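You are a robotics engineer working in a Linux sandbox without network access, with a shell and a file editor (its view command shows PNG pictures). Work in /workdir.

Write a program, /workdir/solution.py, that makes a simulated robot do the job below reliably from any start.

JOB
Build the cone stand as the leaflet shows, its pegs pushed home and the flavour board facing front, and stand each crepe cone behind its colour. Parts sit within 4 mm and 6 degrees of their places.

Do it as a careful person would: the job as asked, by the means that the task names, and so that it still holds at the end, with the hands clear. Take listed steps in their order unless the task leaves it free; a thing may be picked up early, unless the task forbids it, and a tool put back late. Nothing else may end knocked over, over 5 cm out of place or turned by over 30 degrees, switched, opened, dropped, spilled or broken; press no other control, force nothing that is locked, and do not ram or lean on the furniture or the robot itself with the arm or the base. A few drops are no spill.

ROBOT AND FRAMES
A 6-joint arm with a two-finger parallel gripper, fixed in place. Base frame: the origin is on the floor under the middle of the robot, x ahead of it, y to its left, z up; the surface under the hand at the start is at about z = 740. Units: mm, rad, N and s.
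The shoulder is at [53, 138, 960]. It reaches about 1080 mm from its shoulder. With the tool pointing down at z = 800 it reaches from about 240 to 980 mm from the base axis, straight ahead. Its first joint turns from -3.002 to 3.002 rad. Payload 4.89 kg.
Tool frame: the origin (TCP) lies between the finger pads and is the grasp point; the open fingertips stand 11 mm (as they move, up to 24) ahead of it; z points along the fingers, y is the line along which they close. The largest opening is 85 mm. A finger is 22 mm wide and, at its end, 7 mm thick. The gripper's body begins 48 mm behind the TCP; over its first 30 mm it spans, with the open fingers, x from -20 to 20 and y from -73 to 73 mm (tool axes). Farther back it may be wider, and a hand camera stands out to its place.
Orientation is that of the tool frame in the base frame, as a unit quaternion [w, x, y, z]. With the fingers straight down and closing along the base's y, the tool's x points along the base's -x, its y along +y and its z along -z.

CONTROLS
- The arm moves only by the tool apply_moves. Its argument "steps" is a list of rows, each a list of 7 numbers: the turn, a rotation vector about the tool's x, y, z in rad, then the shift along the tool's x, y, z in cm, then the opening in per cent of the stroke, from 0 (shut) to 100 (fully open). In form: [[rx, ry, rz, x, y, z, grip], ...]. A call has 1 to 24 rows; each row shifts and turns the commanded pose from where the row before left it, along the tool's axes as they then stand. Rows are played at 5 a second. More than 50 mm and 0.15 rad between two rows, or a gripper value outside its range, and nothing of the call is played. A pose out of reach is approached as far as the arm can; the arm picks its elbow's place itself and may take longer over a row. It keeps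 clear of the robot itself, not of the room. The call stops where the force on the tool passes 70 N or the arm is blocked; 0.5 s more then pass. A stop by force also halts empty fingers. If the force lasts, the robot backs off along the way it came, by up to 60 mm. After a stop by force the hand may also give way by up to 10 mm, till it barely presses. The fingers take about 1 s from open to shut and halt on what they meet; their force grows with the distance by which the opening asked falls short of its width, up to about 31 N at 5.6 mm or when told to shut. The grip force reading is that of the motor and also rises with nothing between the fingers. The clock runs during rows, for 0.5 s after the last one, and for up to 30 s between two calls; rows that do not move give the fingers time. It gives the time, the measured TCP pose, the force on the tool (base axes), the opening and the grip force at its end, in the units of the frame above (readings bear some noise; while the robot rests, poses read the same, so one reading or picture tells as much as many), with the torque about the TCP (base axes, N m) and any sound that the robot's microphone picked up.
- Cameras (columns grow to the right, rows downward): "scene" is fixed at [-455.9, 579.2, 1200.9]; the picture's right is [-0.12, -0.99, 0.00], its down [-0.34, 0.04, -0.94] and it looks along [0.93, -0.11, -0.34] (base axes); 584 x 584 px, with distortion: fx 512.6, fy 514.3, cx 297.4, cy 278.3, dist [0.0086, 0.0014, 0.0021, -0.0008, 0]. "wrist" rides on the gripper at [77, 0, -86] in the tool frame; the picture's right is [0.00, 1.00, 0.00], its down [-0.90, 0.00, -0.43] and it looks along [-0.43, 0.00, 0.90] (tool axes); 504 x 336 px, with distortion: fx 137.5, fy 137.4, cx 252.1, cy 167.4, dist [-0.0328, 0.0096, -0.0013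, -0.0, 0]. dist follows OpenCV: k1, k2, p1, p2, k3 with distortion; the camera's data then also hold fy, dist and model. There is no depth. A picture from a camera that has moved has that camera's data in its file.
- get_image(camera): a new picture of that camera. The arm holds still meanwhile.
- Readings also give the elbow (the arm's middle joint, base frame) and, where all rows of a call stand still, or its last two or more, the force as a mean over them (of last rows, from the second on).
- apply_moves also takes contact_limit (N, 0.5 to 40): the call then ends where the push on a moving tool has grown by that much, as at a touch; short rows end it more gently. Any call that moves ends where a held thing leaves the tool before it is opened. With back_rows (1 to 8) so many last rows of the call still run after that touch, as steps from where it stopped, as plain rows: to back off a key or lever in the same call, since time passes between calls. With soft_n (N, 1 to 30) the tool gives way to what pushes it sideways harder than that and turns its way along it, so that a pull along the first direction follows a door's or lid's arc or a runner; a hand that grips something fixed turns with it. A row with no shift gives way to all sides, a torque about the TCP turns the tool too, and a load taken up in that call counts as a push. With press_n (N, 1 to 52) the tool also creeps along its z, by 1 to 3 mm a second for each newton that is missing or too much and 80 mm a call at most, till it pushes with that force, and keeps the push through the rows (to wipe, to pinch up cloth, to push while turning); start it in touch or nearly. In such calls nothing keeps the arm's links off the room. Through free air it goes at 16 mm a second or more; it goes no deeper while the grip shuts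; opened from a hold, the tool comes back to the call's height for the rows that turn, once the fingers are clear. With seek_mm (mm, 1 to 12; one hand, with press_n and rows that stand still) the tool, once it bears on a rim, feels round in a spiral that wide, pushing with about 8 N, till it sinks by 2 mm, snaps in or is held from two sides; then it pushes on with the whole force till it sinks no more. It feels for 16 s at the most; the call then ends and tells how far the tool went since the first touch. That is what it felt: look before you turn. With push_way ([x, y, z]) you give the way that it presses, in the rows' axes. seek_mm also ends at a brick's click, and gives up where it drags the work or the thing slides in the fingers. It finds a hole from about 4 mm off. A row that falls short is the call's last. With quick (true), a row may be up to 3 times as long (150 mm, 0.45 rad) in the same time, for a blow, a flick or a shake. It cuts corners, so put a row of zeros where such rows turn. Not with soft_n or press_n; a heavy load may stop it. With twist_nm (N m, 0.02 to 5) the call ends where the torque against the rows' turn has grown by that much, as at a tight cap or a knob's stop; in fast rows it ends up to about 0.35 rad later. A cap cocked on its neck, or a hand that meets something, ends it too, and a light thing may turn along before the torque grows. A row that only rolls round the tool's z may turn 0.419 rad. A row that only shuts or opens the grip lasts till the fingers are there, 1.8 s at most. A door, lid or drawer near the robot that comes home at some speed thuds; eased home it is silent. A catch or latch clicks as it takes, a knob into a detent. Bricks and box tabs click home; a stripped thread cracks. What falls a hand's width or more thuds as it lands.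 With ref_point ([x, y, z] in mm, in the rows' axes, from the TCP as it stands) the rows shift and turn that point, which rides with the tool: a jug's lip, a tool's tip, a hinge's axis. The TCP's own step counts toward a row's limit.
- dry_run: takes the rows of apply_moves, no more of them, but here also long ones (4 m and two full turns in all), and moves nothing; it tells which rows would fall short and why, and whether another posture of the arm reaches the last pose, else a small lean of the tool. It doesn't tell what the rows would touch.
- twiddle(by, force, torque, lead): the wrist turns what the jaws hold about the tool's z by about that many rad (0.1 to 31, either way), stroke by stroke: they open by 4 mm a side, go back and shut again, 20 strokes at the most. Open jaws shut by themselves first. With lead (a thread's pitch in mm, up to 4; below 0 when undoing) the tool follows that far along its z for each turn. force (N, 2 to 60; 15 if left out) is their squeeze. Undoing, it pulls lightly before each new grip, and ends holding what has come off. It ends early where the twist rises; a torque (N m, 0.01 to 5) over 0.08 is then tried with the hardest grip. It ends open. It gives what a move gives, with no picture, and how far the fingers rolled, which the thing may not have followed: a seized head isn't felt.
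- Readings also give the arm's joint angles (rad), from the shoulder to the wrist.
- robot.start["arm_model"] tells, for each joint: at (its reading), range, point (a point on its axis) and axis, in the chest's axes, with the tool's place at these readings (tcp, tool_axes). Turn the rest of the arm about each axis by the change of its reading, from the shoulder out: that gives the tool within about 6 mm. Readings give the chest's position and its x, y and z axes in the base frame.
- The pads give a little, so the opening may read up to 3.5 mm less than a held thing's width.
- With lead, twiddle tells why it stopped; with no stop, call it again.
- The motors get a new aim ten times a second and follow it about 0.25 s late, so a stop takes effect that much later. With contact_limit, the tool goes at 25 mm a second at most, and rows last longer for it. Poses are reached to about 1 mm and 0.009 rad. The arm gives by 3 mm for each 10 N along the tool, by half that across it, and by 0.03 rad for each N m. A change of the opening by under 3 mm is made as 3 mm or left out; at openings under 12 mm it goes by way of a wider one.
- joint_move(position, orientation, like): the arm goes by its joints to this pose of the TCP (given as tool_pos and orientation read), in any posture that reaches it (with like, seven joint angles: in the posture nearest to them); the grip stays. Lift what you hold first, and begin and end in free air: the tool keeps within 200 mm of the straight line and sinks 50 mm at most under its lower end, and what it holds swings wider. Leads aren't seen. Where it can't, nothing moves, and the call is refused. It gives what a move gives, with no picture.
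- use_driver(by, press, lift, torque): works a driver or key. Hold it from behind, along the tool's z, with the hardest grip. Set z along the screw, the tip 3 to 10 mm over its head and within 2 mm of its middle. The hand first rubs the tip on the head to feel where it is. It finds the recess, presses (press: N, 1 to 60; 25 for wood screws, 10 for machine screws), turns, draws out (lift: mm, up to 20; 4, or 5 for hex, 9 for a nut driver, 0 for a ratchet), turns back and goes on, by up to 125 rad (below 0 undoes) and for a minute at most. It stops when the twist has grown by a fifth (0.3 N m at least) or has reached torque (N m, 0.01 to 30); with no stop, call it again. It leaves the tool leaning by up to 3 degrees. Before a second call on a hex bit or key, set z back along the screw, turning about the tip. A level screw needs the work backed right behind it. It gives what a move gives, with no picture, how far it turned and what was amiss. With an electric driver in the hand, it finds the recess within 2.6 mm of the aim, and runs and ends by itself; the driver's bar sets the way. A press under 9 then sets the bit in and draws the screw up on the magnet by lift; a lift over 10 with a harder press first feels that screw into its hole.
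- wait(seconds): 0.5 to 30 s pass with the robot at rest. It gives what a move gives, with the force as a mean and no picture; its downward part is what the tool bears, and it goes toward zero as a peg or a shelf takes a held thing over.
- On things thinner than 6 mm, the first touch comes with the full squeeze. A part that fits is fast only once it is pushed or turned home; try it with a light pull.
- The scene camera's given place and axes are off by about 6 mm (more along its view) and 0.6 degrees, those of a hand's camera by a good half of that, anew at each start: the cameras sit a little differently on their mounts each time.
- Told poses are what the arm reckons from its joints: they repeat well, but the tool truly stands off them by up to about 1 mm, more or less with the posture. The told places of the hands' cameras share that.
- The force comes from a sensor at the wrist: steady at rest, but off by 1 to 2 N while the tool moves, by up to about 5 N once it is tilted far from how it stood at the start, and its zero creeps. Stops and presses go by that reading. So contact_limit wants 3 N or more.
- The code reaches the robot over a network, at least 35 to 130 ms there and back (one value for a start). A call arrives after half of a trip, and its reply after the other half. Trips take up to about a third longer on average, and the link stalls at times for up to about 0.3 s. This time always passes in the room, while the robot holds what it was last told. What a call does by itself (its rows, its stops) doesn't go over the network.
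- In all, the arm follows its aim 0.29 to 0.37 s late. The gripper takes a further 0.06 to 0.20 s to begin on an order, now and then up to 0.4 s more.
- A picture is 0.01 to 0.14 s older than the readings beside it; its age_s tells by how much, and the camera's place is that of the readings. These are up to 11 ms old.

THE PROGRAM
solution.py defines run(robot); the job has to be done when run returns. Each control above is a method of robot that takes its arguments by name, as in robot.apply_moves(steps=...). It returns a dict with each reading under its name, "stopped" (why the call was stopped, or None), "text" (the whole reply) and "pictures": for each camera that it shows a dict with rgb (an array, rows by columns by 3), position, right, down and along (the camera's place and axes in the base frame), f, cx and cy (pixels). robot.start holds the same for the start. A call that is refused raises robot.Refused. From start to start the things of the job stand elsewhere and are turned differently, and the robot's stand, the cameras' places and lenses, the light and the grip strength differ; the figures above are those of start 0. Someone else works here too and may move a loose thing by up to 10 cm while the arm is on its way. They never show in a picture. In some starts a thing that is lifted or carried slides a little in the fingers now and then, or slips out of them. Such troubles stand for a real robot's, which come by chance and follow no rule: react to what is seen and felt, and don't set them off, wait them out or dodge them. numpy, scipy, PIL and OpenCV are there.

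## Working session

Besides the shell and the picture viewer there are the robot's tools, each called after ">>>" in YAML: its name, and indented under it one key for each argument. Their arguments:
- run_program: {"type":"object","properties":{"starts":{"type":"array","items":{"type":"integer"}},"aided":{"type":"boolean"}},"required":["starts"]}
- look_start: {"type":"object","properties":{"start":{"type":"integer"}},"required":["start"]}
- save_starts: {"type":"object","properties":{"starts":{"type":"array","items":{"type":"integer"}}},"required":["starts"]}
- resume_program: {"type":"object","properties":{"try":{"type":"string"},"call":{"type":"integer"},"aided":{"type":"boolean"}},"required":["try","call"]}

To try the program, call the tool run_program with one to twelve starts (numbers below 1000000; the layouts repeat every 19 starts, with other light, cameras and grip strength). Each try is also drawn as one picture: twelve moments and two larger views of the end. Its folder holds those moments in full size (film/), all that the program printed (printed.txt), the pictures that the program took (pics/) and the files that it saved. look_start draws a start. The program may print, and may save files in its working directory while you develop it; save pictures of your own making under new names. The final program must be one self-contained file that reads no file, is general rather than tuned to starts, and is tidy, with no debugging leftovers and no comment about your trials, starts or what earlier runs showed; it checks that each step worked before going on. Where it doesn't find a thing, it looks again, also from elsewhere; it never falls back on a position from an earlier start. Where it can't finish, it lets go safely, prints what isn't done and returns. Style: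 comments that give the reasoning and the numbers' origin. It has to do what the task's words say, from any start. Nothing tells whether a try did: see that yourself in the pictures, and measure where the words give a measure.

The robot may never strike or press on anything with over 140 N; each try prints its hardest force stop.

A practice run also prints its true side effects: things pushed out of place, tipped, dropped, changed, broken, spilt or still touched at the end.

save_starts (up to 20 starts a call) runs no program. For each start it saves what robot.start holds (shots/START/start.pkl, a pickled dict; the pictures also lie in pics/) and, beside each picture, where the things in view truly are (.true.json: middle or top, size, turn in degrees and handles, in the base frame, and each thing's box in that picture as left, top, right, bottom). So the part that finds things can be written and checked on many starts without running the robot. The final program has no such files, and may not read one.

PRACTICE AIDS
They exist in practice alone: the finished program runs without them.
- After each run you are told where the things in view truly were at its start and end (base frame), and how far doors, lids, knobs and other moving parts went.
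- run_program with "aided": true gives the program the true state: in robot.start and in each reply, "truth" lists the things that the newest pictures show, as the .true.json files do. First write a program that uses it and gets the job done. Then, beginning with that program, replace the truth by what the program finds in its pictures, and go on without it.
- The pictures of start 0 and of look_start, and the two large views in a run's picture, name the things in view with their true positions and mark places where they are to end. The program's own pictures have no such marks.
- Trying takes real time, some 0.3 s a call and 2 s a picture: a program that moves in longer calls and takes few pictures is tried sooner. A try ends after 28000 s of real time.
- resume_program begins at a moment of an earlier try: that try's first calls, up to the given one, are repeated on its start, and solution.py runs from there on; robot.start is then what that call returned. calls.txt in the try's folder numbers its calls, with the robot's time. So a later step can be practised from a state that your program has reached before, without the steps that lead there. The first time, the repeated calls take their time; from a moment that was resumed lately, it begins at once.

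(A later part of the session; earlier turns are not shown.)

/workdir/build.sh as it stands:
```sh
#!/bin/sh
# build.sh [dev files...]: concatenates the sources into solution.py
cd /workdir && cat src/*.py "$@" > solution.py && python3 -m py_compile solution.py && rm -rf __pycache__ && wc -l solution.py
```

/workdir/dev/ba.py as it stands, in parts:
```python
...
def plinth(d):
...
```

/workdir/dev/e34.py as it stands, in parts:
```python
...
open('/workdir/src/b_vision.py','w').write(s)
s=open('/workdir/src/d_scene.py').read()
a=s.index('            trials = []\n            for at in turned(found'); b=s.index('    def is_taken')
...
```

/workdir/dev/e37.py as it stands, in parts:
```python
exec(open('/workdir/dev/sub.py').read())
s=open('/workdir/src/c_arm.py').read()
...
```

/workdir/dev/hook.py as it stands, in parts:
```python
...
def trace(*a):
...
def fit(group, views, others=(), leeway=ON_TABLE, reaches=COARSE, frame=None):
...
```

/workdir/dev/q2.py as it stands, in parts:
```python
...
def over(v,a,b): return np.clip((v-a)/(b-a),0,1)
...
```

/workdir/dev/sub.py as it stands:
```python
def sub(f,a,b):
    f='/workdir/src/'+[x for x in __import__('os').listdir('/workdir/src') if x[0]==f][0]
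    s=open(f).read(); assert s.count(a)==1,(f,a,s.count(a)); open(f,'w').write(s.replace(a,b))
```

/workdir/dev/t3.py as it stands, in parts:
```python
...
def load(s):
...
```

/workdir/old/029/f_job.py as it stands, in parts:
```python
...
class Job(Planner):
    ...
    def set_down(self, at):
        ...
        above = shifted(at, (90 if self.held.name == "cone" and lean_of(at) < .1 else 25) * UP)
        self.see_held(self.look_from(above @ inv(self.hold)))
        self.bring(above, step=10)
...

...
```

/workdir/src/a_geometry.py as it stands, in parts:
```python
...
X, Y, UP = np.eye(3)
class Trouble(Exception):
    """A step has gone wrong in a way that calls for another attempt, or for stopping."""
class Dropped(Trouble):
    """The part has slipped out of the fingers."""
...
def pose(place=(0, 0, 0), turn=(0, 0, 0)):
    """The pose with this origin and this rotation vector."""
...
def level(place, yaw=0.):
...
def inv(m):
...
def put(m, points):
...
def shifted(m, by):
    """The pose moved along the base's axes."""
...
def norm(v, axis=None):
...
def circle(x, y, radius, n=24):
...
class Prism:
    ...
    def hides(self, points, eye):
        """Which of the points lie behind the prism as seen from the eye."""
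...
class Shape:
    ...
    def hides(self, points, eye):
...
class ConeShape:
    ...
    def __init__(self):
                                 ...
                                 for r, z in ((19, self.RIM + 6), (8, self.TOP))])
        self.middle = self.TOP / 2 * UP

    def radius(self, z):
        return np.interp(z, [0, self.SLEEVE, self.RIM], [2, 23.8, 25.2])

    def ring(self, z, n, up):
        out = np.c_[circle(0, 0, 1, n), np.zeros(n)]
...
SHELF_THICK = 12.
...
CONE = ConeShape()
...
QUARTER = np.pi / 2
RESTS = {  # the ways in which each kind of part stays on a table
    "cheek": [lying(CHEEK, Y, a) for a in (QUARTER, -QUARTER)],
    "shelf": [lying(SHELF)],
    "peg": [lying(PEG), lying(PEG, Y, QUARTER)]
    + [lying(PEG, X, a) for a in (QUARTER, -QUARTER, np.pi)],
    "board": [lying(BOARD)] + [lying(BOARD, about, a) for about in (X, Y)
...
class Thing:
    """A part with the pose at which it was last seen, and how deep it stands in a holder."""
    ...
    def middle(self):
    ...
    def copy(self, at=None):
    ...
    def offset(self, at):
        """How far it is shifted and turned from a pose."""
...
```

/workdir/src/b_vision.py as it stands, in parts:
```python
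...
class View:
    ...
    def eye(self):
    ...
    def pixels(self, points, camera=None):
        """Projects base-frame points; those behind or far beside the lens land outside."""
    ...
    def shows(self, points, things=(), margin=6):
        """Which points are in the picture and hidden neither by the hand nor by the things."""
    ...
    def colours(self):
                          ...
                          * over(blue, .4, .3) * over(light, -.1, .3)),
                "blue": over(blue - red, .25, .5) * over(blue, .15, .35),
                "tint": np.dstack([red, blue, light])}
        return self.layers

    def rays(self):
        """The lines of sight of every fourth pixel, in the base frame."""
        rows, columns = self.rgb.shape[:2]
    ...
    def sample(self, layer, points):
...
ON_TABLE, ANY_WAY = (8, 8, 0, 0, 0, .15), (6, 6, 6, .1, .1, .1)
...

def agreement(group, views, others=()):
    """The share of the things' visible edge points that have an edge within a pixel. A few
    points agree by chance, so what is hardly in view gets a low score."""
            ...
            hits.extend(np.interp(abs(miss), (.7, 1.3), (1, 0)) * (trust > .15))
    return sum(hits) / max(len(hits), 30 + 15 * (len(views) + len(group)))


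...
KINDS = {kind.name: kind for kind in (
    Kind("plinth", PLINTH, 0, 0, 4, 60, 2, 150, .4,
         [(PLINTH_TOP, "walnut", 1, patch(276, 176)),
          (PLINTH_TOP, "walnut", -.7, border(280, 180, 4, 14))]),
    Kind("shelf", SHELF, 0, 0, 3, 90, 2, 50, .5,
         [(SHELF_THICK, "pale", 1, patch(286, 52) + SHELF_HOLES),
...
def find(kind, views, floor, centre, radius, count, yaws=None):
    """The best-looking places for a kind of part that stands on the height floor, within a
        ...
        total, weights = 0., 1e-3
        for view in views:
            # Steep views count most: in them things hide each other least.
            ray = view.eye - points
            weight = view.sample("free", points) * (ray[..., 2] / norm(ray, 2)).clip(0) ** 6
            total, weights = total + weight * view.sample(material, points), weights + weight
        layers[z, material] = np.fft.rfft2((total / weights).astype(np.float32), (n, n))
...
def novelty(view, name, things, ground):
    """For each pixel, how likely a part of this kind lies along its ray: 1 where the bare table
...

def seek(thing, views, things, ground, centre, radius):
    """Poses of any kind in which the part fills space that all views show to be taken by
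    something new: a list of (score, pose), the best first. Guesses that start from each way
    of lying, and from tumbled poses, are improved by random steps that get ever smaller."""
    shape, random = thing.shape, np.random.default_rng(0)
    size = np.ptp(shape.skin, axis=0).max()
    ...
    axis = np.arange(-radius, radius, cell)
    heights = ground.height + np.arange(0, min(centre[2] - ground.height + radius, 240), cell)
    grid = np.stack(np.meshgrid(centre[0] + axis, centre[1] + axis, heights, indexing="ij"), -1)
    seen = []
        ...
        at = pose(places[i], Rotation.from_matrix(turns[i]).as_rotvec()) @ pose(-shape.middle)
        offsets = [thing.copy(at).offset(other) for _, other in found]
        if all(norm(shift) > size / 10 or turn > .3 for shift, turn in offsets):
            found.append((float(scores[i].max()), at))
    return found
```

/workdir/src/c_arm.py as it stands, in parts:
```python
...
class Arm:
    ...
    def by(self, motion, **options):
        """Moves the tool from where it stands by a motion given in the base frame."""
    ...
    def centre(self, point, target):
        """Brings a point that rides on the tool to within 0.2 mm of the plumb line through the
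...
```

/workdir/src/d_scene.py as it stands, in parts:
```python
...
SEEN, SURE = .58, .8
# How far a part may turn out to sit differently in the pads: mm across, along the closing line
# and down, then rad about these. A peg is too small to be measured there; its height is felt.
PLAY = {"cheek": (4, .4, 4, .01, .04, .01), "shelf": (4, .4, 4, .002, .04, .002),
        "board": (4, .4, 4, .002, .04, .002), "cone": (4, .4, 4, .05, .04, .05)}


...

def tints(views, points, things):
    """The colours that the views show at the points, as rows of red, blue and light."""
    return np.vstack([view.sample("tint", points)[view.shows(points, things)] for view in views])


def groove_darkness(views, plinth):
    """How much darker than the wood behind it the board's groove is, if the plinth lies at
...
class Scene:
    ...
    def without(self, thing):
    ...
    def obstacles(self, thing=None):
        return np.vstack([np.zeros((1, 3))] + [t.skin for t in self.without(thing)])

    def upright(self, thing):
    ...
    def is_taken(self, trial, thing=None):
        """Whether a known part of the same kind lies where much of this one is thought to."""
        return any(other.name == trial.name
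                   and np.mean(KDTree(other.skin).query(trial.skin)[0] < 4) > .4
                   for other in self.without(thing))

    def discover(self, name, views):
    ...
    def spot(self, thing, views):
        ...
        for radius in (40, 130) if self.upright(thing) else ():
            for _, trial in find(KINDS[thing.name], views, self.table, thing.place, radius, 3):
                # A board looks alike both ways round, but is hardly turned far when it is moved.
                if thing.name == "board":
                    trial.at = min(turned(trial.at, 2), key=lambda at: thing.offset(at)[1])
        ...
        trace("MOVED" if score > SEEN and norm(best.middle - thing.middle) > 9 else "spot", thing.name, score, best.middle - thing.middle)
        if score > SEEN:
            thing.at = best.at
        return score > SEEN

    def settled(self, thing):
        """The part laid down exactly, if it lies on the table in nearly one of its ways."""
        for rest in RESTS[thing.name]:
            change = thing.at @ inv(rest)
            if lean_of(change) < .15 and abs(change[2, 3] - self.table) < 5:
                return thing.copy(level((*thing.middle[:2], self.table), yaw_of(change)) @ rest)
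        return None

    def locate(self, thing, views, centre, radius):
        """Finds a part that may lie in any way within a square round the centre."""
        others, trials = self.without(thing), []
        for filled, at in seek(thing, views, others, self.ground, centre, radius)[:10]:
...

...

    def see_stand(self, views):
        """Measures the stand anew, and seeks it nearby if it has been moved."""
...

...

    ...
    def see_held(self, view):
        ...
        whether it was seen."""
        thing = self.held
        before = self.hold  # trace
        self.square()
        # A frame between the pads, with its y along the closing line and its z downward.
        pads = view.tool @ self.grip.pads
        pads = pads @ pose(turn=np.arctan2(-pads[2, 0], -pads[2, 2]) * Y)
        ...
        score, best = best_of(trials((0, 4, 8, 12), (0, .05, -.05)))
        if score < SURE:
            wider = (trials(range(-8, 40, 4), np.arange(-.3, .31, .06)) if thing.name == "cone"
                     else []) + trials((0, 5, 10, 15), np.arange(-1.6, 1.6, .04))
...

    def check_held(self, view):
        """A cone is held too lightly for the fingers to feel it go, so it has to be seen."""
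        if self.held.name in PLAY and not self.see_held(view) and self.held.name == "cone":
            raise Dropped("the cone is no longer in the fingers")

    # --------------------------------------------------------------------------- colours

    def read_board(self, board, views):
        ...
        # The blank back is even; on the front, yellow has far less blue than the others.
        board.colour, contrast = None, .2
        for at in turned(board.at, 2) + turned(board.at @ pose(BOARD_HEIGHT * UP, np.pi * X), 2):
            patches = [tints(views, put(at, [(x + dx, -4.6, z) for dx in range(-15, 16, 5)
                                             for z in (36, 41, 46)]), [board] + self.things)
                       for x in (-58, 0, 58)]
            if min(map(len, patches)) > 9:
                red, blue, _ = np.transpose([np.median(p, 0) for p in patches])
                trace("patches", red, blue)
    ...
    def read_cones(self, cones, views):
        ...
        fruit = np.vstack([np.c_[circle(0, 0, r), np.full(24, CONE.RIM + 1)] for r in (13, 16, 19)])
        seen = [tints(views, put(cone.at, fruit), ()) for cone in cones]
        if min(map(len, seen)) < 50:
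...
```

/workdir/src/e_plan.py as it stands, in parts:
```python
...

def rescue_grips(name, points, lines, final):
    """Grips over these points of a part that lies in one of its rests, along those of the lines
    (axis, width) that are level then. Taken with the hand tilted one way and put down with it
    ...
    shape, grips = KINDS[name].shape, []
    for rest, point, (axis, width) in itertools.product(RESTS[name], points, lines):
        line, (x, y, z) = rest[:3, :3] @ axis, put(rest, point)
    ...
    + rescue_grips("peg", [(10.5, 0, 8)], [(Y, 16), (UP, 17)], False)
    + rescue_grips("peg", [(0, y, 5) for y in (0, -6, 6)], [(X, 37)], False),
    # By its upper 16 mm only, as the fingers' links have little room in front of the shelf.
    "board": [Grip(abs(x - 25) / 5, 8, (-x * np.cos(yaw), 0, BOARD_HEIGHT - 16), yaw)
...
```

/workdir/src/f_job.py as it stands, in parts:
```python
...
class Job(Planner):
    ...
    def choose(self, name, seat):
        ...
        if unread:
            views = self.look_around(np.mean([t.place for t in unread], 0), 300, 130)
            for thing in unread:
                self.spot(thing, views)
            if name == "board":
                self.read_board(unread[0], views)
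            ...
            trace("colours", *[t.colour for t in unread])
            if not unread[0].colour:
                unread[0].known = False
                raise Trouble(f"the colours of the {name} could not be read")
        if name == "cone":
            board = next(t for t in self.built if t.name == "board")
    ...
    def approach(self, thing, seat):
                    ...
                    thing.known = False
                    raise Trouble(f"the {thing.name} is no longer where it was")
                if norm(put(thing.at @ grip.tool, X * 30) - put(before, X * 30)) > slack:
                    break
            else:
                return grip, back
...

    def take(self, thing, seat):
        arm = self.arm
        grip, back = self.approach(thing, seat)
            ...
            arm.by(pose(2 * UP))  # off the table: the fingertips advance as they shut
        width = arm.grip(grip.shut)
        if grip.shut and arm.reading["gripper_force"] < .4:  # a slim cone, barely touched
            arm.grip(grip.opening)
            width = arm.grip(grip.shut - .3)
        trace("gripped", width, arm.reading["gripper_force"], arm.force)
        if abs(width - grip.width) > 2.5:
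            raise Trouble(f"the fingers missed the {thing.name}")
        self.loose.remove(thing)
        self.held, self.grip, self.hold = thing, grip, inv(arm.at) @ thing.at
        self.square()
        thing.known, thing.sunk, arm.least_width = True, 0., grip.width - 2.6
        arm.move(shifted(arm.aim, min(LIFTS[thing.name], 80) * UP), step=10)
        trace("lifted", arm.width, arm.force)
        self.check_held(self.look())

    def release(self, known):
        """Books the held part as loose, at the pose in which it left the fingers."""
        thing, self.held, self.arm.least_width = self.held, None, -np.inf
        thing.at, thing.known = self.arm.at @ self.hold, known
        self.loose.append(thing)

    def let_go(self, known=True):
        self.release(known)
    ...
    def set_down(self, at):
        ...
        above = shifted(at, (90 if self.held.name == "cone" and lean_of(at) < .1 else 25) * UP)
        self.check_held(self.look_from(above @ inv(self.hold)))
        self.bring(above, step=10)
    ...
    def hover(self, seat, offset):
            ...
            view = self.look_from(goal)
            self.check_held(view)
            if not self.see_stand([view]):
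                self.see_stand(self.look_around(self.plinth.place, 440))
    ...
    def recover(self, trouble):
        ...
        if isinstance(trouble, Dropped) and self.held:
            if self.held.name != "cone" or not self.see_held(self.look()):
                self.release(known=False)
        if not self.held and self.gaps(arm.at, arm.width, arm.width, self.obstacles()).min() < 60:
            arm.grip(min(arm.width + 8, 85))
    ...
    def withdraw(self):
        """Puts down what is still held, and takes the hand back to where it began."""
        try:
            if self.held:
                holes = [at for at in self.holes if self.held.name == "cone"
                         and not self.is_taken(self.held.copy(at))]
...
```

```bash
cd /workdir && awk '/== point .* cone/{p++} p>=1&&p<=4' runs/032_start11/trace.txt | cut -c1-170 | grep -v "^locate cone$" | head -70; python3 - <<'E'
import pickle
d=pickle.load(open('/workdir/runs/032_start11/log.pkl','rb'))
last={}
for i,(p,r,T) in enumerate(d['views']):
    for t in T or []:
        if 'crepe' in t['name']:
            k=t['name']; 
            if i==0 and not last: print(t)
            s=(tuple(t['centre']),t['tilt'],tuple(t['size']))
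            last.setdefault(k,set())
            if s not in last[k]:
                last[k].add(s); print(i,k,s)
E
```

```text
== point 10 cone call 402 t 709.80
#87 #88 #89 #90 spot cone 0.71 [1.3 -0.4 0.0]
spot cone 0.69 [0.461 0.203 0.000]
spot cone 0.75 [1.3 -0.5 0.0]
spot cone 0.74 [-0.458 0.237 0.000]
spot cone 0.72 [-0.7 0.6 0.0]
spot cone 0.74 [0.8 0.9 0.0]
fruit [-0.6 -0.6 0.2 -0.5 -0.5 0.1] [0.322 0.266 -0.123 -0.045 0.023 -0.015]
colours yellow yellow red brown brown red
plan cone 0.000 0.000 [-0.0 0.0 -1.0] 0
#91 spot cone 0.84 [-0.7 0.4 0.0]
#92 spot cone 0.77 [0.2 0.6 0.0]
gripped 49.60 0.70 [0.5 -0.9 0.6]
lifted 49.60 [0.9 0.1 -0.9]
#93 held 0.70 [4.1 0.1 9.5] [0.002 0.025 -0.000] [4.1 0.1 10.6]
#94 held 0.73 [3.5 0.0 -1.6] [-0.009 -0.020 0.013] [7.3 0.3 9.1]
stand 0.82 [0.5 1.9 1.1] -0.005
#95 held 0.78 [-4.7 0.0 12.6] [0.001 0.009 0.001] [2.7 0.3 21.7]
stand 0.86 [-0.237 -0.004 -0.322] -0.000
#96 held 0.73 [-2.0 -0.1 0.9] [-0.002 0.017 -0.009] [1.1 0.3 22.6]
stand 0.81 [0.0 0.0 0.8] 0.000
#97 held 0.76 [-0.7 0.2 0.2] [0.001 0.007 -0.002] [0.6 0.4 22.7]
stand 0.81 [0.374 -0.052 0.234] -0.000
#98 held 0.74 [0.219 -0.018 -0.462] [0.001 0.001 -0.005] [0.8 0.4 22.3]
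poke False -26.90 [0.200 0.000 0.300] [0.040 -0.060 -0.020]
after [1.0 -0.6 -1.5] [0.200 0.000 0.300] [0.030 -0.010 0.000]
#99 stand 0.80 [-0.140 0.133 -0.255] -0.000
sits 0.59 0.53 [0.0 -5.3 -2.0] 0.033
== point 11 cone call 438 t 794.80
plan cone 0.000 0.000 [-0.0 0.0 -1.0] 0
#100 spot cone 0.81 [0.1 1.4 0.0]
#101 spot cone 0.78 [0.4 -0.5 0.0]
gripped 49.20 1.20 [-0.2 0.5 0.7]
lifted 49.20 [0.500 -0.100 -0.500]
#102 held 0.85 [-0.1 0.3 -1.4] [0.003 0.023 -0.004] [-0.102 0.290 -0.030]
#103 held 0.82 [0.330 -0.050 -0.093] [-0.002 -0.003 0.001] [0.227 0.239 -0.123]
stand 0.85 [-0.4 0.2 0.9] 0.001
#104 held 0.84 [0.087 0.049 -0.028] [0.001 0.002 0.001] [0.314 0.288 -0.152]
stand 0.88 [-0.3 0.3 -0.6] 0.002
#105 held 0.79 [0.112 0.175 -0.145] [0.002 0.011 0.002] [0.423 0.465 -0.300]
poke True -25.90 [0.0 -0.2 1.8] [-0.110 0.020 0.010]
after [-0.438 0.188 -0.420] [0.0 -0.2 1.8] [0.010 0.010 0.020]
#106 stand 0.86 [0.1 -0.2 -0.6] -0.004
sits 0.56 0.56 [-1.3 -2.3 2.5] 0.028
UNBUILD cone
== point 12 cone call 461 t 836.80
searching cone [556.3 662.2 886.7]
#107 #108 #109 #110 stand 0.70 [1.1 -0.7 -1.6] 0.003
#111 #112 #113 #114 #115 #116 #117 locate cone [64.2 74.7 568.3 691.0 864.2 -0.8 -0.0 -0.6]
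#118 #119 #120 #121 stand 0.69 [-0.164 -0.192 -0.028] -0.001
locate cone [63.9 74.5 570.3 692.0 862.5 -0.8 0.0 -0.6]
#122 #123 #124 #125 stand 0.73 [0.261 0.409 0.045] -0.002
locate cone [66.1 62.1 748.0 316.4 804.0 -0.7 -0.0 -0.7] [61.0 53.4 826.5 312.1 819.2 -0.9 -0.0 0.4]
#126 #127 #128 #129 stand 0.65 [-2.3 -1.1 -1.3] 0.009
TROUBLE cone the cone was not found [783.0 299.9 926.8]
== point 13 cone call 515 t 988.40
searching cone [748.0 316.4 804.0]
#130 #131 #132 #133 stand 0.74 [0.8 0.6 0.0] -0.006
locate cone [63.7 70.3 671.0 498.0 756.7 -1.0 0.0 0.2] [59.5 70.3 672.2 497.9 761.2 -1.0 0.0 0.3]
#134 #135 #136 #137 stand 0.66 [0.6 0.3 0.2] 0.003
#138 #139 #140 #141 #142 #143 #144 locate cone [58.9 71.8 697.8 573.4 869.4 -0.8 0.0 -0.6]
#145 #146 #147 #148 stand 0.71 [0.4 -0.2 0.9] -0.004
locate cone [60.0 61.9 748.4 316.5 804.5 -0.7 0.0 -0.7]
#149 #150 #151 #152 stand 0.72 [-1.9 -0.6 -1.6] 0.008
locate cone [58.5 74.1 571.9 693.7 861.1 -0.8 0.0 -0.6]
#153 #154 #155 #156 stand 0.67 [2.1 0.6 1.3] -0.008
locate cone [61.7 76.1 556.6 711.7 855.0 -0.8 0.0 -0.6]
#157 #158 #159 #160 stand 0.70 [0.253 0.286 0.263] 0.000
TROUBLE cone the cone was not found [587.2 692.6 988.5]
{'name': 'red crepe cone', 'centre': [784.0, 378.0, 814.0], 'size': [51.0, 51.0, 139.0], 'yaw': -46.0, 'tilt': 0, 'foot_top_z': [745.0, 884.0]}
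0 red crepe cone ((784.0, 378.0, 814.0), 0, (51.0, 51.0, 139.0))
0 yellow crepe cone ((781.0, 272.0, 814.0), 0, (51.0, 51.0, 139.0))
0 brown crepe cone ((678.0, 378.0, 814.0), 0, (51.0, 51.0, 139.0))
0 red crepe cone ((836.0, 325.0, 814.0), 0, (51.0, 51.0, 139.0))
0 yellow crepe cone ((730.0, 325.0, 814.0), 0, (51.0, 51.0, 139.0))
0 brown crepe cone ((733.0, 431.0, 814.0), 0, (51.0, 51.0, 139.0))
93 yellow crepe cone ((730.0, 326.0, 874.0), 0, (51.0, 51.0, 139.0))
94 yellow crepe cone ((610.0, 611.0, 1001.0), 1, (51.0, 51.0, 139.0))
95 yellow crepe cone ((612.0, 610.0, 960.0), 0, (51.0, 51.0, 139.0))
96 yellow crepe cone ((610.0, 613.0, 973.0), 0, (51.0, 51.0, 139.0))
97 yellow crepe cone ((609.0, 614.0, 974.0), 1, (51.0, 51.0, 139.0))
98 yellow crepe cone ((609.0, 614.0, 911.0), 2, (51.0, 51.0, 139.0))
99 yellow crepe cone ((607.0, 615.0, 886.0), 0, (51.0, 51.0, 139.0))
102 red crepe cone ((785.0, 378.0, 894.0), 1, (51.0, 51.0, 139.0))
102 yellow crepe cone ((782.0, 272.0, 814.0), 0, (51.0, 51.0, 139.0))
102 brown crepe cone ((679.0, 378.0, 814.0), 0, (51.0, 51.0, 139.0))
103 red crepe cone ((558.0, 659.0, 1014.0), 1, (51.0, 51.0, 139.0))
104 red crepe cone ((558.0, 659.0, 975.0), 1, (51.0, 51.0, 139.0))
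105 red crepe cone ((558.0, 659.0, 911.0), 1, (51.0, 51.0, 139.0))
106 red crepe cone ((557.0, 661.0, 886.0), 0, (51.0, 51.0, 139.0))
177 red crepe cone ((562.0, 656.0, 888.0), 8, (51.0, 51.0, 139.0))
177 yellow crepe cone ((613.0, 610.0, 886.0), 0, (51.0, 51.0, 139.0))
178 red crepe cone ((559.0, 659.0, 886.0), 1, (51.0, 51.0, 139.0))
178 yellow crepe cone ((609.0, 614.0, 886.0), 0, (51.0, 51.0, 139.0))
179 red crepe cone ((558.0, 660.0, 886.0), 1, (51.0, 51.0, 139.0))
179 yellow crepe cone ((608.0, 614.0, 886.0), 0, (51.0, 51.0, 139.0))
196 red crepe cone ((561.0, 657.0, 886.0), 2, (51.0, 51.0, 139.0))
196 yellow crepe cone ((611.0, 611.0, 886.0), 0, (51.0, 51.0, 139.0))
197 red crepe cone ((557.0, 660.0, 886.0), 1, (51.0, 51.0, 139.0))
197 yellow crepe cone ((608.0, 615.0, 886.0), 0, (51.0, 51.0, 139.0))
219 red crepe cone ((561.0, 657.0, 886.0), 3, (51.0, 51.0, 139.0))
219 yellow crepe cone ((612.0, 611.0, 886.0), 0, (51.0, 51.0, 139.0))
220 red crepe cone ((557.0, 660.0, 886.0), 2, (51.0, 51.0, 139.0))
223 red crepe cone ((561.0, 657.0, 886.0), 1, (51.0, 51.0, 139.0))
224 red crepe cone ((557.0, 660.0, 886.0), 0, (51.0, 51.0, 139.0))
238 red crepe cone ((562.0, 656.0, 886.0), 3, (51.0, 51.0, 139.0))
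265 red crepe cone ((564.0, 655.0, 890.0), 18, (51.0, 51.0, 139.0))
266 red crepe cone ((557.0, 660.0, 886.0), 8, (51.0, 51.0, 139.0))
267 red crepe cone ((557.0, 660.0, 886.0), 9, (51.0, 51.0, 139.0))
288 red crepe cone ((566.0, 657.0, 888.0), 18, (51.0, 51.0, 139.0))
288 yellow crepe cone ((615.0, 610.0, 886.0), 0, (51.0, 51.0, 139.0))
289 red crepe cone ((559.0, 662.0, 886.0), 11, (51.0, 51.0, 139.0))
289 yellow crepe cone ((609.0, 615.0, 886.0), 0, (51.0, 51.0, 139.0))
311 red crepe cone ((563.0, 658.0, 886.0), 12, (51.0, 51.0, 139.0))
311 yellow crepe cone ((613.0, 612.0, 886.0), 0, (51.0, 51.0, 139.0))
336 red crepe cone ((559.0, 662.0, 885.0), 11, (51.0, 51.0, 139.0))
337 red crepe cone ((559.0, 662.0, 885.0), 10, (51.0, 51.0, 139.0))
353 red crepe cone ((564.0, 658.0, 886.0), 14, (51.0, 51.0, 139.0))
353 yellow crepe cone ((614.0, 611.0, 886.0), 0, (51.0, 51.0, 139.0))
354 red crepe cone ((560.0, 662.0, 886.0), 11, (51.0, 51.0, 139.0))
354 yellow crepe cone ((610.0, 615.0, 886.0), 0, (51.0, 51.0, 139.0))
```

```bash
cd /workdir && grep -h "exp cone" runs/033_start1*/trace.txt | sed 's/^[#0-9 ]*//' | cut -c1-230; echo; for r in 031_start0 031_start7 031_start10 032_start2 032_start12 032_start15 032_start14 032_start16; do echo -n "$r: "; awk '/== point .* cone/{p=1} p&&/gripped/{printf "%s/%s ",$2,$3} p&&/ held /{s=$NF} p&&/^after/{printf "(%s | ",s}' runs/$r/trace.txt; echo; done; grep -h "exp" runs/027*/trace.txt | cut -c1-260 | head -12
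```

```text
exp cone 0 0.000 49.6/1.0 49.6/0.3 49.6/0.1 50.0/0.1 49.6/1.3 49.6/0.3 50.0/0.1 49.2/0.6 49.2/0.2 49.6/0.2 49.6/0.6 50.0/0.1 49.2/0.5 49.6/0.8 49.6/0.2 49.6/0.1 50.0/0.8
exp cone 1 0.000 49.6/0.8 49.6/0.2 49.6/0.4 50.0/0.3 49.6/1.7 49.6/0.3 49.6/0.6 49.2/1.0 49.2/0.5 49.6/0.9 49.6/0.3 50.0/0.4 49.6/0.5 49.6/0.6 49.6/0.4 49.6/0.7 50.0/0.3
exp cone 2 0.000 49.6/1.1 49.6/0.9 49.6/1.0 50.0/0.0 49.2/0.7 49.6/0.6 49.6/0.7 49.6/0.5 50.0/0.6 49.2/0.1 49.2/0.0 49.6/0.7
exp cone 3 0.000 50.0/1.1 49.6/1.8 50.0/0.3 49.2/0.5 49.6/1.1 49.6/0.4 49.2/0.9 49.2/0.7 49.2/0.2 49.6/0.1 49.6/0.1 49.6/0.1 49.6/0.0 50.0/0.4
exp cone 4 0.000 49.6/1.5 49.6/0.4 49.6/0.2 49.2/0.9 49.6/0.6 49.6/0.4 50.0/0.3 50.0/0.8 49.6/1.4
exp cone 5 0.000 49.6/1.0 50.0/0.2 49.6/1.5 49.6/0.4 49.6/0.0 49.6/0.6 50.0/0.2 49.6/1.3 49.6/0.8
exp cone 0 0.000 49.6/0.4 49.9/0.6 49.9/0.7 49.6/1.1 49.3/0.1 49.6/0.0 49.6/0.5 49.6/0.1 49.6/1.6 49.6/0.4 49.6/0.5 49.6/0.1 49.6/0.1 49.9/0.5 49.6/1.2 49.6/0.7 49.6/0.0
exp cone 1 0.000 49.6/0.1 49.9/0.4 49.6/0.9 49.6/0.0 49.6/0.1 49.6/0.1 49.6/0.1 49.9/0.4 49.6/1.1 49.6/0.5 49.6/0.0 49.6/0.7 49.6/0.2 49.9/0.0 49.3/1.8 49.6/0.3 49.6/0.3
exp cone 2 0.000 49.9/1.5 49.6/1.8 49.6/1.0 49.9/0.3 49.6/1.5 49.6/0.4 49.9/0.6 49.9/0.2 49.6/0.8 49.6/0.4 49.6/0.5 49.6/0.4
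exp cone 3 0.000 49.9/0.8 49.6/1.5 49.9/1.4 49.6/1.5 49.6/0.7 49.9/1.2 49.6/1.3 49.6/0.9 49.6/0.4 49.9/0.3 49.6/1.8 49.9/1.1 49.6/0.4 49.9/0.5
exp cone 4 0.12 49.3/1.1 49.6/0.8 49.6/0.6 49.6/0.6 49.6/1.7 49.6/0.1 49.6/0.2 49.6/0.1 49.6/0.2
exp cone 5 0.25 49.6/0.0 49.9/0.5 49.6/1.4 49.6/1.3 49.6/0.8 49.9/0.8 49.3/0.8 49.3/0.6 49.6/0.3

031_start0: 49.10/0.70 (-0.209] | 49.10/1.70 (-1.4] | 49.10/1.30 (-1.4] | 49.10/0.60 (4.9] | 49.10/0.40 (14.7] | 49.60/2.00 (0.2] | 
031_start7: 49.70/1.00 (17.2] | 49.30/2.00 (-0.4] | 49.30/1.00 (2.7] | 49.30/0.80 (10.7] | 49.70/1.00 (19.6] | 49.00/1.50 (-1.5] | 
031_start10: 49.10/0.80 (-0.5] | 49.60/0.70 (0.5] | 49.10/0.70 (-0.378] | 49.10/0.50 (3.0] | 49.60/0.70 (19.2] | 49.10/1.40 (-0.6] | 
032_start2: 49.70/0.50 (-2.1] | 49.10/1.60 (-0.9] | 49.70/0.70 (13.3] | 49.10/1.20 (-1.3] | 49.70/1.10 (-1.1] | 49.70/0.50 (19.1] | 
032_start12: 49.30/0.70 (-0.9] | 49.70/0.60 (9.3] | 49.30/2.30 (-0.087] | 49.70/1.80 (-1.1] | 49.70/0.50 (10.5] | 49.30/2.00 (-0.6] | 
032_start15: 49.60/1.30 (-1.2] | 49.60/1.30 (-1.1] | 49.30/2.10 (-0.3] | 49.60/1.40 (-1.6] | 49.30/2.60 (-1.6] | 49.60/1.80 (-1.7] | 
032_start14: 49.60/0.60 (20.6] | 49.10/1.40 (-0.7] | 48.70/1.30 
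032_start16: 49.60/0.90 (-0.0] | 49.30/1.70 (-0.2] | 49.60/1.20 (0.3] | 49.30/1.60 (-1.0] | 48.70/0.100 48.70/0.000 48.40/0.000 48.40/0.100 48.40/0.100 48.40/0.20 48.40/0.100 48.40/0.100 48.40/0.100 48.40/0.20 48.40/0.100 
exp shelf 67 55.80 1.10:56.4/0.1 2.10:56.4/0.1 3.10:56.4/0.1 4.20:56.4/0.1 5.20:56.4/0.0
exp shelf 67 55.50 1.10:55.9/2.0 2.20:55.9/2.0 3.20:55.9/1.6 4.30:55.9/1.3 5.30:55.9/2.0
exp shelf 67 55.20 1.30:55.9/2.2 2.30:55.9/2.9 3.40:55.9/2.7 4.40:55.9/3.0 5.50:55.9/2.9
exp shelf 67 54.90 1.30:55.9/3.0 2.30:55.9/2.8 3.40:55.9/3.5 4.40:55.9/2.8 5.40:55.9/3.1
exp shelf 67 54.60 1.10:55.9/17.4 2.20:55.9/17.9 3.20:55.9/17.1 4.30:55.9/17.5 5.30:55.9/17.1
exp shelf 67 54.30 1.50:55.9/17.8 2.50:55.9/17.3 3.70:55.9/17.5 4.70:55.9/17.6 5.70:55.9/17.4
exp shelf 67 54 1.50:55.9/17.4 2.60:55.9/17.0 3.60:55.9/17.3 4.70:55.9/17.7 5.70:55.9/17.7
exp shelf 67 53 1.10:55.9/18.0 2.10:55.9/17.3 3.20:55.9/17.7 4.20:55.9/17.1 5.30:55.9/17.7
exp shelf 67 52 1.50:55.9/17.4 2.50:55.9/17.7 3.60:55.9/17.3 4.60:55.9/17.1 5.70:55.9/17.2
exp shelf 67 50 1.90:55.9/30.2 3.00:55.9/30.1 4.00:55.9/29.6 5.10:55.9/29.1 6.10:55.9/29.7
exp shelf 60 54 1.00:55.9/17.4 2.00:55.9/17.8 3.00:55.9/17.3
exp shelf 60 53 1.50:55.9/17.4 2.60:55.9/17.8 3.60:55.9/17.5
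```

```bash
cd /workdir && cat > dev/e38.py <<'E'
exec(open('/workdir/dev/sub.py').read())
# ---- cone colours in the agreement
sub('a','''        self.middle = self.TOP / 2 * UP
''','''        self.middle = self.TOP / 2 * UP
        self.cream = np.vstack([np.c_[circle(0, 0, r, 12), np.full(12, self.TOP - .6 * r)]
                                for r in (3, 6, 9)])
        self.crepe = np.vstack([np.c_[circle(0, 0, r), np.full(24, z)] for r, z in (
            (24.6, 109), (25, 116), (25.4, 123), (23, self.RIM))])
''')
sub('b','''                "blue": over(blue - red, .25, .5) * over(blue, .15, .35),
''','''                "blue": over(blue - red, .25, .5) * over(blue, .15, .35),
                # These two hold in the hand's shadow too. A crepe is yellower than any wood.
                "cream": (over(red, .08, .16) * over(red, .5, .42) * over(blue, -.2, -.1)
                          * over(blue, .4, .3)),
                "crepe": over(red, .3, .4) * over(blue, -.13, -.23),
''')
sub('b','''def agreement(group, views, others=()):
''','''def samples(layer, views, points, things):
    """A colour map's values at those of the points that the things don't hide, from all views."""
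    return np.concatenate([view.sample(layer, points)[view.shows(points, things)]
                           for view in views])


def cone_bonus(cone, views, others):
    """A cone's rim hardly stands out from wood, while a shelf's hole passes for one. So its
    score rises by up to 0.15 where cream and crepe are seen, and falls by 0.35 where not."""
    seen = [samples(layer, views, put(cone.at, points), [cone, *others])
            for layer, points in (("cream", CONE.cream), ("crepe", CONE.crepe))]
    return .5 * (min(s.mean() if len(s) else .7 for s in seen) - .7)


def agreement(group, views, others=()):
''')
sub('b','''    return sum(hits) / max(len(hits), 30 + 15 * (len(views) + len(group)))
''','''    share = sum(hits) / max(len(hits), 30 + 15 * (len(views) + len(group)))
    return share + (cone_bonus(group[0], views, others) if group[0].name == "cone" else 0)
''')
sub('d','''def tints(views, points, things):
    """The colours that the views show at the points, as rows of red, blue and light."""
    return np.vstack([view.sample("tint", points)[view.shows(points, things)] for view in views])


''','')
sub('d','''seen = [tints(views, put(cone.at, fruit), ()) for cone in cones]''','''seen = [samples("tint", views, put(cone.at, fruit), ()) for cone in cones]''')
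sub('d','''            patches = [tints(views, put(at, [(x + dx, -4.6, z) for dx in range(-15, 16, 5)
                                             for z in (36, 41, 46)]), [board] + self.things)
                       for x in (-58, 0, 58)]
            if min(map(len, patches)) > 9:
''','''            # At a grazing angle the print merges with the white edge.
            eyes = put(inv(at), [view.eye for view in views]) - board.shape.middle
            facing = [view for view, eye in zip(views, eyes) if -eye[1] > .25 * norm(eye)]
            patches = [samples("tint", facing, put(at, spots + x * X), [board] + self.things)
                       for x in (-58, 0, 58) if facing]
            if min(map(len, patches), default=0) > 9:
''')
sub('d','''        board.colour, contrast = None, .2
''','''        board.colour, contrast = None, .2
        spots = np.array([(x, -4.6, z) for x in range(-15, 16, 5) for z in (36, 41, 46)])
''')
sub('d','''# and down, then rad about these. A peg is too small to be measured there; its height is felt.
PLAY = {"cheek": (4, .4, 4, .01, .04, .01), "shelf": (4, .4, 4, .002, .04, .002),
        "board": (4, .4, 4, .002, .04, .002), "cone": (4, .4, 4, .05, .04, .05)}
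''','''# and down, then rad about these. A peg is too small to be measured there, and the board shows
# only its edge; their heights are felt instead.
PLAY = {"cheek": (4, .4, 4, .01, .04, .01), "shelf": (4, .4, 4, .002, .04, .002),
        "cone": (4, .4, 4, .05, .04, .05)}
''')
sub('d','''        thing = self.held
        before = self.hold  # trace
''','''        thing = self.held
        if thing.name not in PLAY:
            return True
        before = self.hold  # trace
''')
sub('d','''        if score < SURE:
            wider''','''        if score < SURE + .08:
            wider''')
sub('d','''    def check_held(self, view):
        """A cone is held too lightly for the fingers to feel it go, so it has to be seen."""
        if self.held.name in PLAY and not self.see_held(view) and self.held.name == "cone":
            raise Dropped("the cone is no longer in the fingers")

''','')
sub('f','''        self.check_held(self.look_from(above @ inv(self.hold)))''','''        self.see_held(self.look_from(above @ inv(self.hold)))''')
sub('f','''            self.check_held(view)
''','''            self.see_held(view)
''')
sub('f','''        self.check_held(self.look())
        self.poke''','''        self.see_held(self.look())
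        self.poke''')
sub('f','''        width = arm.grip(grip.shut)
        if grip.shut and arm.reading["gripper_force"] < .4:  # a slim cone, barely touched
            arm.grip(grip.opening)
            width = arm.grip(grip.shut - .3)
''','''        width = self.close(grip)
''')
sub('f','''    def take(self, thing, seat):
''','''    def close(self, grip):
        """Closes the fingers and returns their width. A cone is felt for in steps, each from
        open, as the jaws leave out small changes. 1.1 N holds it without sliding; the nearer
        the opening comes to the one that would crush it, the less force is made do with."""
        arm = self.arm
        if not grip.shut:
            return arm.grip(0)
        for more, enough in ((.7, 1.8), (.3, 1.1), (.1, .9), (-.1, .5)):
            arm.grip(grip.shut + more)
            trace("closing", arm.opening, arm.width, arm.reading["gripper_force"])
            if arm.reading["gripper_force"] >= enough:
                return arm.width
            arm.grip(grip.opening)
        return arm.grip(grip.shut - .3)

    def take(self, thing, seat):
''')
sub('f','''        self.loose.remove(thing)
        self.held, self.grip, self.hold = thing, grip, inv(arm.at) @ thing.at
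''','''        self.loose.remove(thing)
        left_behind = thing.copy()
        self.held, self.grip, self.hold = thing, grip, inv(arm.at) @ thing.at
''')
sub('f','''        self.check_held(self.look())
''','''        # A cone is held too lightly for the fingers to feel whether it has come along.
        view = self.look()
        if not self.see_held(view) and agreement([left_behind], [view], self.things) > SURE:
            raise Dropped(f"the {thing.name} has stayed behind")
''')
sub('f','''    def release(self, known):
        """Books the held part as loose, at the pose in which it left the fingers."""
        thing, self.held, self.arm.least_width = self.held, None, -np.inf
        thing.at, thing.known = self.arm.at @ self.hold, known
        self.loose.append(thing)
''','''    def release(self, known):
        """Books the held part as loose, at the pose in which it left the fingers."""
        thing, self.held, self.arm.least_width = self.held, None, -np.inf
        thing.at, thing.known = self.arm.at @ self.hold, known
        self.loose.append(thing)
        return thing
''')
sub('f','''                self.release(known=False)
        if not self.held and''','''                thing = self.release(known=False)
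                thing.at = shifted(thing.at, (self.table - thing.skin[:, 2].min()) * UP)
        if not self.held and''')
sub('d','''        return np.vstack([np.zeros((1, 3))] + [t.skin for t in self.without(thing)])
''','''        """Points on all other things; those that are being sought may still be where they were."""
        guessed = [t for t in self.loose if not t.known and t is not thing]
        return np.vstack([np.zeros((1, 3))] + [t.skin for t in self.without(thing) + guessed])
''')
sub('f','''            views = self.look_around(np.mean([t.place for t in unread], 0), 300, 130)
''','''            place = np.mean([t.place for t in unread], 0)
            views = self.look_around(place, 230 if name == "board" else 300, 130)
''')
sub('f','''            for thing in unread:
                self.spot(thing, views)
''','''            for thing in unread:
                thing.known = self.spot(thing, views)
''')
sub('f','''            if not unread[0].colour:
                unread[0].known = False
                raise Trouble(f"the colours of the {name} could not be read")
''','''            if not all(t.known and t.colour for t in unread):
                for thing in unread:
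                    thing.colour = None
                raise Trouble(f"the colours of the {name} could not be read")
''')
sub('f','''                    raise Trouble(f"the {thing.name} is no longer where it was")
''','''                    raise Trouble(f"the {thing.name} is no longer where it was")
                if thing.name == "cone" and not thing.colour:
                    raise Trouble("the cones have been moved")
''')
sub('d','''            for _, trial in find(KINDS[thing.name], views, self.table, thing.place, radius, 3):
''','''            for _, trial in find(KINDS[thing.name], views, self.table, thing.place, radius,
                                 COUNTS[thing.name] + 1):
''')
sub('d','''        if score > SEEN:
            thing.at = best.at
        return score > SEEN

''','''        if score > SEEN:
            self.put_right(thing, best.at)
        return score > SEEN

    def put_right(self, thing, at):
        """Notes where a loose part has been found. If a cone stands in another place, the tray
        may have been moved, and it is no longer sure which cone is which."""
        moved = norm(at[:2, 3] - thing.place[:2]) > 20
        thing.at, thing.known = at, True
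        thing.sunk = KINDS[thing.name].sunk * self.upright(thing)
        if moved and thing.name == "cone" and thing.sunk:
            for other in self.loose:
                other.colour = None if other.sunk else other.colour

''')
# ---- is_taken, locate, search
sub('d','''        """Whether a known part of the same kind lies where much of this one is thought to."""
        return any(other.name == trial.name
                   and np.mean(KDTree(other.skin).query(trial.skin)[0] < 4) > .4
                   for other in self.without(thing))
''','''        """Whether the table and the known things fill much of the room that a part would take
        up. Inside a thing lies what it hides from three sides."""
        skin = trial.skin
        taken = skin[:, 2] < self.table - 3
        for other in self.without(thing):
            if other.name == trial.name:
                taken |= KDTree(other.skin).query(skin)[0] < 4
            local = put(inv(other.at), skin)
            taken |= np.all([other.shape.hides(local, 1e4 * way) for way in (X, Y, UP)], 0)
        return taken.mean() > .4
''')
s=open('/workdir/src/d_scene.py').read()
a=s.index('    def locate(self'); b=s.index('    def see_stand(self')
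s=s[:a]+'''    def guesses(self, thing, views, centre, radius):
        """Poses in which a part is likely to be: as it was, as the kit is laid out, or seated."""
        poses = [thing.at] + [self.plinth.at @ seat for name, seat in STEPS if name == thing.name]
        poses += [t.at for _, t in find(KINDS[thing.name], views, self.table, centre, radius,
                                        COUNTS[thing.name] + 1)]
        return [at for at in poses if abs(at[:2, 3] - centre[:2]).max() < radius]

    def locate(self, thing, views, centre, radius):
        """A part that may lie in any way within a square round the centre, or None. It has to
        fit the pictures' edges, and to fill room in which they show something new."""
        others, trials = self.without(thing), []
        maps = [novelty(view, thing.name, others, self.ground) for view in views]
        for at in (self.guesses(thing, views, centre, radius)
                   + seek(thing, views, maps, self.table, centre, radius)[:10]):
            trial = Thing(thing.name, thing.shape, at)
            score = fit([trial], views, others, ANY_WAY, frame=level(trial.middle))
            if thing.name == "shelf" and trial.at[2, 2] < 0:
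                trial.at = trial.at @ pose(SHELF_THICK * UP, np.pi * X)
            if thing.name == "cone":  # its x is made to point down, as in its way of lying
                trial.at = trial.at @ level(0, np.arctan2(-trial.at[2, 1], -trial.at[2, 0]))
            trials.append((score, trial))
            trial = self.settled(trial)
            if trial:
                trials.append((fit([trial], views, others, frame=level(trial.middle)) + .04, trial))
        trials = [(score, newness(trial, views, maps, others), trial) for score, trial in trials
                  if score > SEEN and not self.is_taken(trial, thing)]
        trials = sorted([t for t in trials if t[1] > .55], key=lambda t: -t[0] - t[1])
        trace("locate", thing.name, *[np.r_[s, f, t.middle, t.at[2, :3]] * (100, 100, 1, 1, 1, 1, 1, 1) for s, f, t in trials[:3]])
        return trials[0][2] if trials else None

    def search(self, thing):
        """Looks for a part that has fallen or been moved: round the place where it was last,
        then all over the table. Where it is found, it is measured from close by."""
        size = np.ptp(thing.shape.skin, axis=0).max()
        last = np.r_[thing.middle[:2], self.table + 60]
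        everywhere = [np.r_[MIDDLE + (x, y), last[2]] for x in (-300, 0, 300) for y in (-300, 0, 300)]
        for places in ([last], everywhere):
            views = self.overview() if places is everywhere else self.look_around(last, 360)
            self.see_stand(views)
            for place in sorted(places, key=lambda p: norm(p - last)):
                found = self.locate(thing, views, place, 170 + size / 2)
                if found:
                    close = self.look_around(found.middle,
                                             found.middle[2] - self.table + 130 + size / 2)
                    self.see_stand(close)
                    found = self.locate(found, close, found.middle, 30 + size * .7)
                if found:
                    self.put_right(thing, found.at)
                    if thing.name == "board":
                        self.read_board(thing, close)
                    return
        raise Trouble(f"the {thing.name} was not found")

'''+s[b:]
open('/workdir/src/d_scene.py','w').write(s)
sub('d','''        """The part laid down exactly, if it lies on the table in nearly one of its ways."""
        for rest in RESTS[thing.name]:
''','''        """The part laid down exactly, if it is nearly in one of its ways of lying on the table,
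        or of standing in its holder."""
        for rest in RESTS[thing.name] + [level(KINDS[thing.name].foot * UP)]:
''')
sub('b','''def seek(thing, views, things, ground, centre, radius):
    """Poses of any kind in which the part fills space that all views show to be taken by
    something new: a list of (score, pose), the best first. Guesses that start from each way
    of lying, and from tumbled poses, are improved by random steps that get ever smaller."""
''','''def newness(thing, views, maps, others):
    """The mean of the views' novelty maps over the part, as far as they show it."""
    values = []
    for view, likely in zip(views, maps):
        uv = view.pixels(thing.skin[view.shows(thing.skin, others)]).round().astype(int)
        values.extend(likely[uv[:, 1], uv[:, 0]])
    return sum(values) / max(len(values), 1)


def seek(thing, views, maps, floor, centre, radius):
    """Poses of any kind in which the part fills space that all the views' novelty maps show to
    be taken by something new, the best first. Guesses that start from each way of lying, and
    from tumbled poses, are improved by random steps that get ever smaller."""
''')
sub('b','''    heights = ground.height + np.arange(0, min(centre[2] - ground.height + radius, 240), cell)
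''','''    heights = floor + np.arange(0, min(centre[2] - floor + radius, 240), cell)
''')
sub('b','''    for view in views:
        uv = np.float32(view.pixels(grid.reshape(len(axis), -1, 3)))
        seen.append(cv2.remap(novelty(view, thing.name, things, ground), uv[..., 0], uv[..., 1],
                              cv2.INTER_LINEAR, borderValue=.5).reshape(grid.shape[:3]))
''','''    for view, likely in zip(views, maps):
        uv = np.float32(view.pixels(grid.reshape(len(axis), -1, 3)))
        seen.append(cv2.remap(likely, uv[..., 0], uv[..., 1], cv2.INTER_LINEAR, borderValue=.5)
                    .reshape(grid.shape[:3]))
''')
sub('b','''        offsets = [thing.copy(at).offset(other) for _, other in found]
        if all(norm(shift) > size / 10 or turn > .3 for shift, turn in offsets):
            found.append((float(scores[i].max()), at))
''','''        offsets = [thing.copy(at).offset(other) for other in found]
        if all(norm(shift) > size / 10 or turn > .3 for shift, turn in offsets):
            found.append(at)
''')
# ---- peg grips
sub('e','''def rescue_grips(name, points, lines, final):
''','''def head_grip(yaw, tilt, aside):
    """A peg's head lengthwise, with one finger 1 mm over the shank, which is 8 mm high and
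    10 mm wide. It serves to fetch a peg that lies alongside something tall."""
    grip = Grip(12 + abs(aside) / 2, 16, (10.5, 0, 9 + 5 * abs(np.sin(tilt))), yaw, tilt,
                final=False)
    grip.tool = grip.tool @ pose(aside * X)
    return grip


def rescue_grips(name, points, lines, final, rests=slice(None)):
''')
sub('e','''itertools.product(RESTS[name], points, lines):''','''itertools.product(RESTS[name][rests], points, lines):''')
sub('e','''    + rescue_grips("peg", [(0, y, 5) for y in (0, -6, 6)], [(X, 37)], False),
''','''    + [head_grip(*way) for way in itertools.product((QUARTER, -QUARTER),
                                                    (0, .2, -.2, .35, -.35, .55, -.55), (0, 6, -6))]
    # End to end only where it lies on its side or back: else a finger rides up the shank's tip.
    + rescue_grips("peg", [(0, 0, 5)], [(X, 37)], False, slice(2, None)),
''')
sub('f','''        """Puts down what is still held, and takes the hand back to where it began."""
        try:
''','''        """Puts down what is still held, and takes the hand back to where it began."""
        try:
            self.recover(None)
''')
E
python3 dev/e38.py && cat dev/t6.py && ./build.sh dev/hook.py && awk 'length>100 && !/trace/' src/*.py
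```

```text
exec(open('/workdir/dev/lib.py').read())
t0=time.time()
job,L=replay(sys.argv[1]); print('survey',time.time()-t0)
cv2.imwrite('/workdir/v/a.png',np.hstack([job.ground.bare[240:,200:560]*255,job.ground.room(job.things)[240:,200:560].clip(0,255)]))
for step,(name,seat) in enumerate(STEPS):
    t0=time.time()
    thing=min([t for t in job.loose if t.name==name],key=lambda t:norm(t.place-(job.plinth.at@seat)[:3,3]))
    try: grip=job.plan(thing,seat)
    except Trouble as e: print(e); grip=GRIPS[name][0]
    job.loose.remove(thing); job.held,job.grip,job.hold=thing,grip,inv(grip.tool)
    s,stop=job.destination(seat)
    if s is not None:
        off=pose(13.5*UP,LEAN) if name=='board' else np.eye(4)
        print('    gaps seat',job.gaps(job.plinth.at@s@off@grip.tool,grip.width,grip.width+6,job.obstacles()).round(),'take',job.gaps(thing.at@grip.tool,grip.width,grip.opening,job.obstacles()).round(), '%.1fs'%(time.time()-t0))
    else: print('STOP',stop[:3,3])
    thing.at=job.plinth.at@seat; job.built.append(thing); job.held=None
2285 solution.py
        found = [(view, match(view, seen, (), min(scale, 2))) for view, seen in zip(views, sightings)]
            gone = "left the tool" in (self.reading["stopped"] or "") or self.width < self.least_width
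        everywhere = [np.r_[MIDDLE + (x, y), last[2]] for x in (-300, 0, 300) for y in (-300, 0, 300)]
            return [thing.copy(pads @ pose(slid * UP, swung * Y) @ inv(pads) @ view.tool @ self.hold)
```

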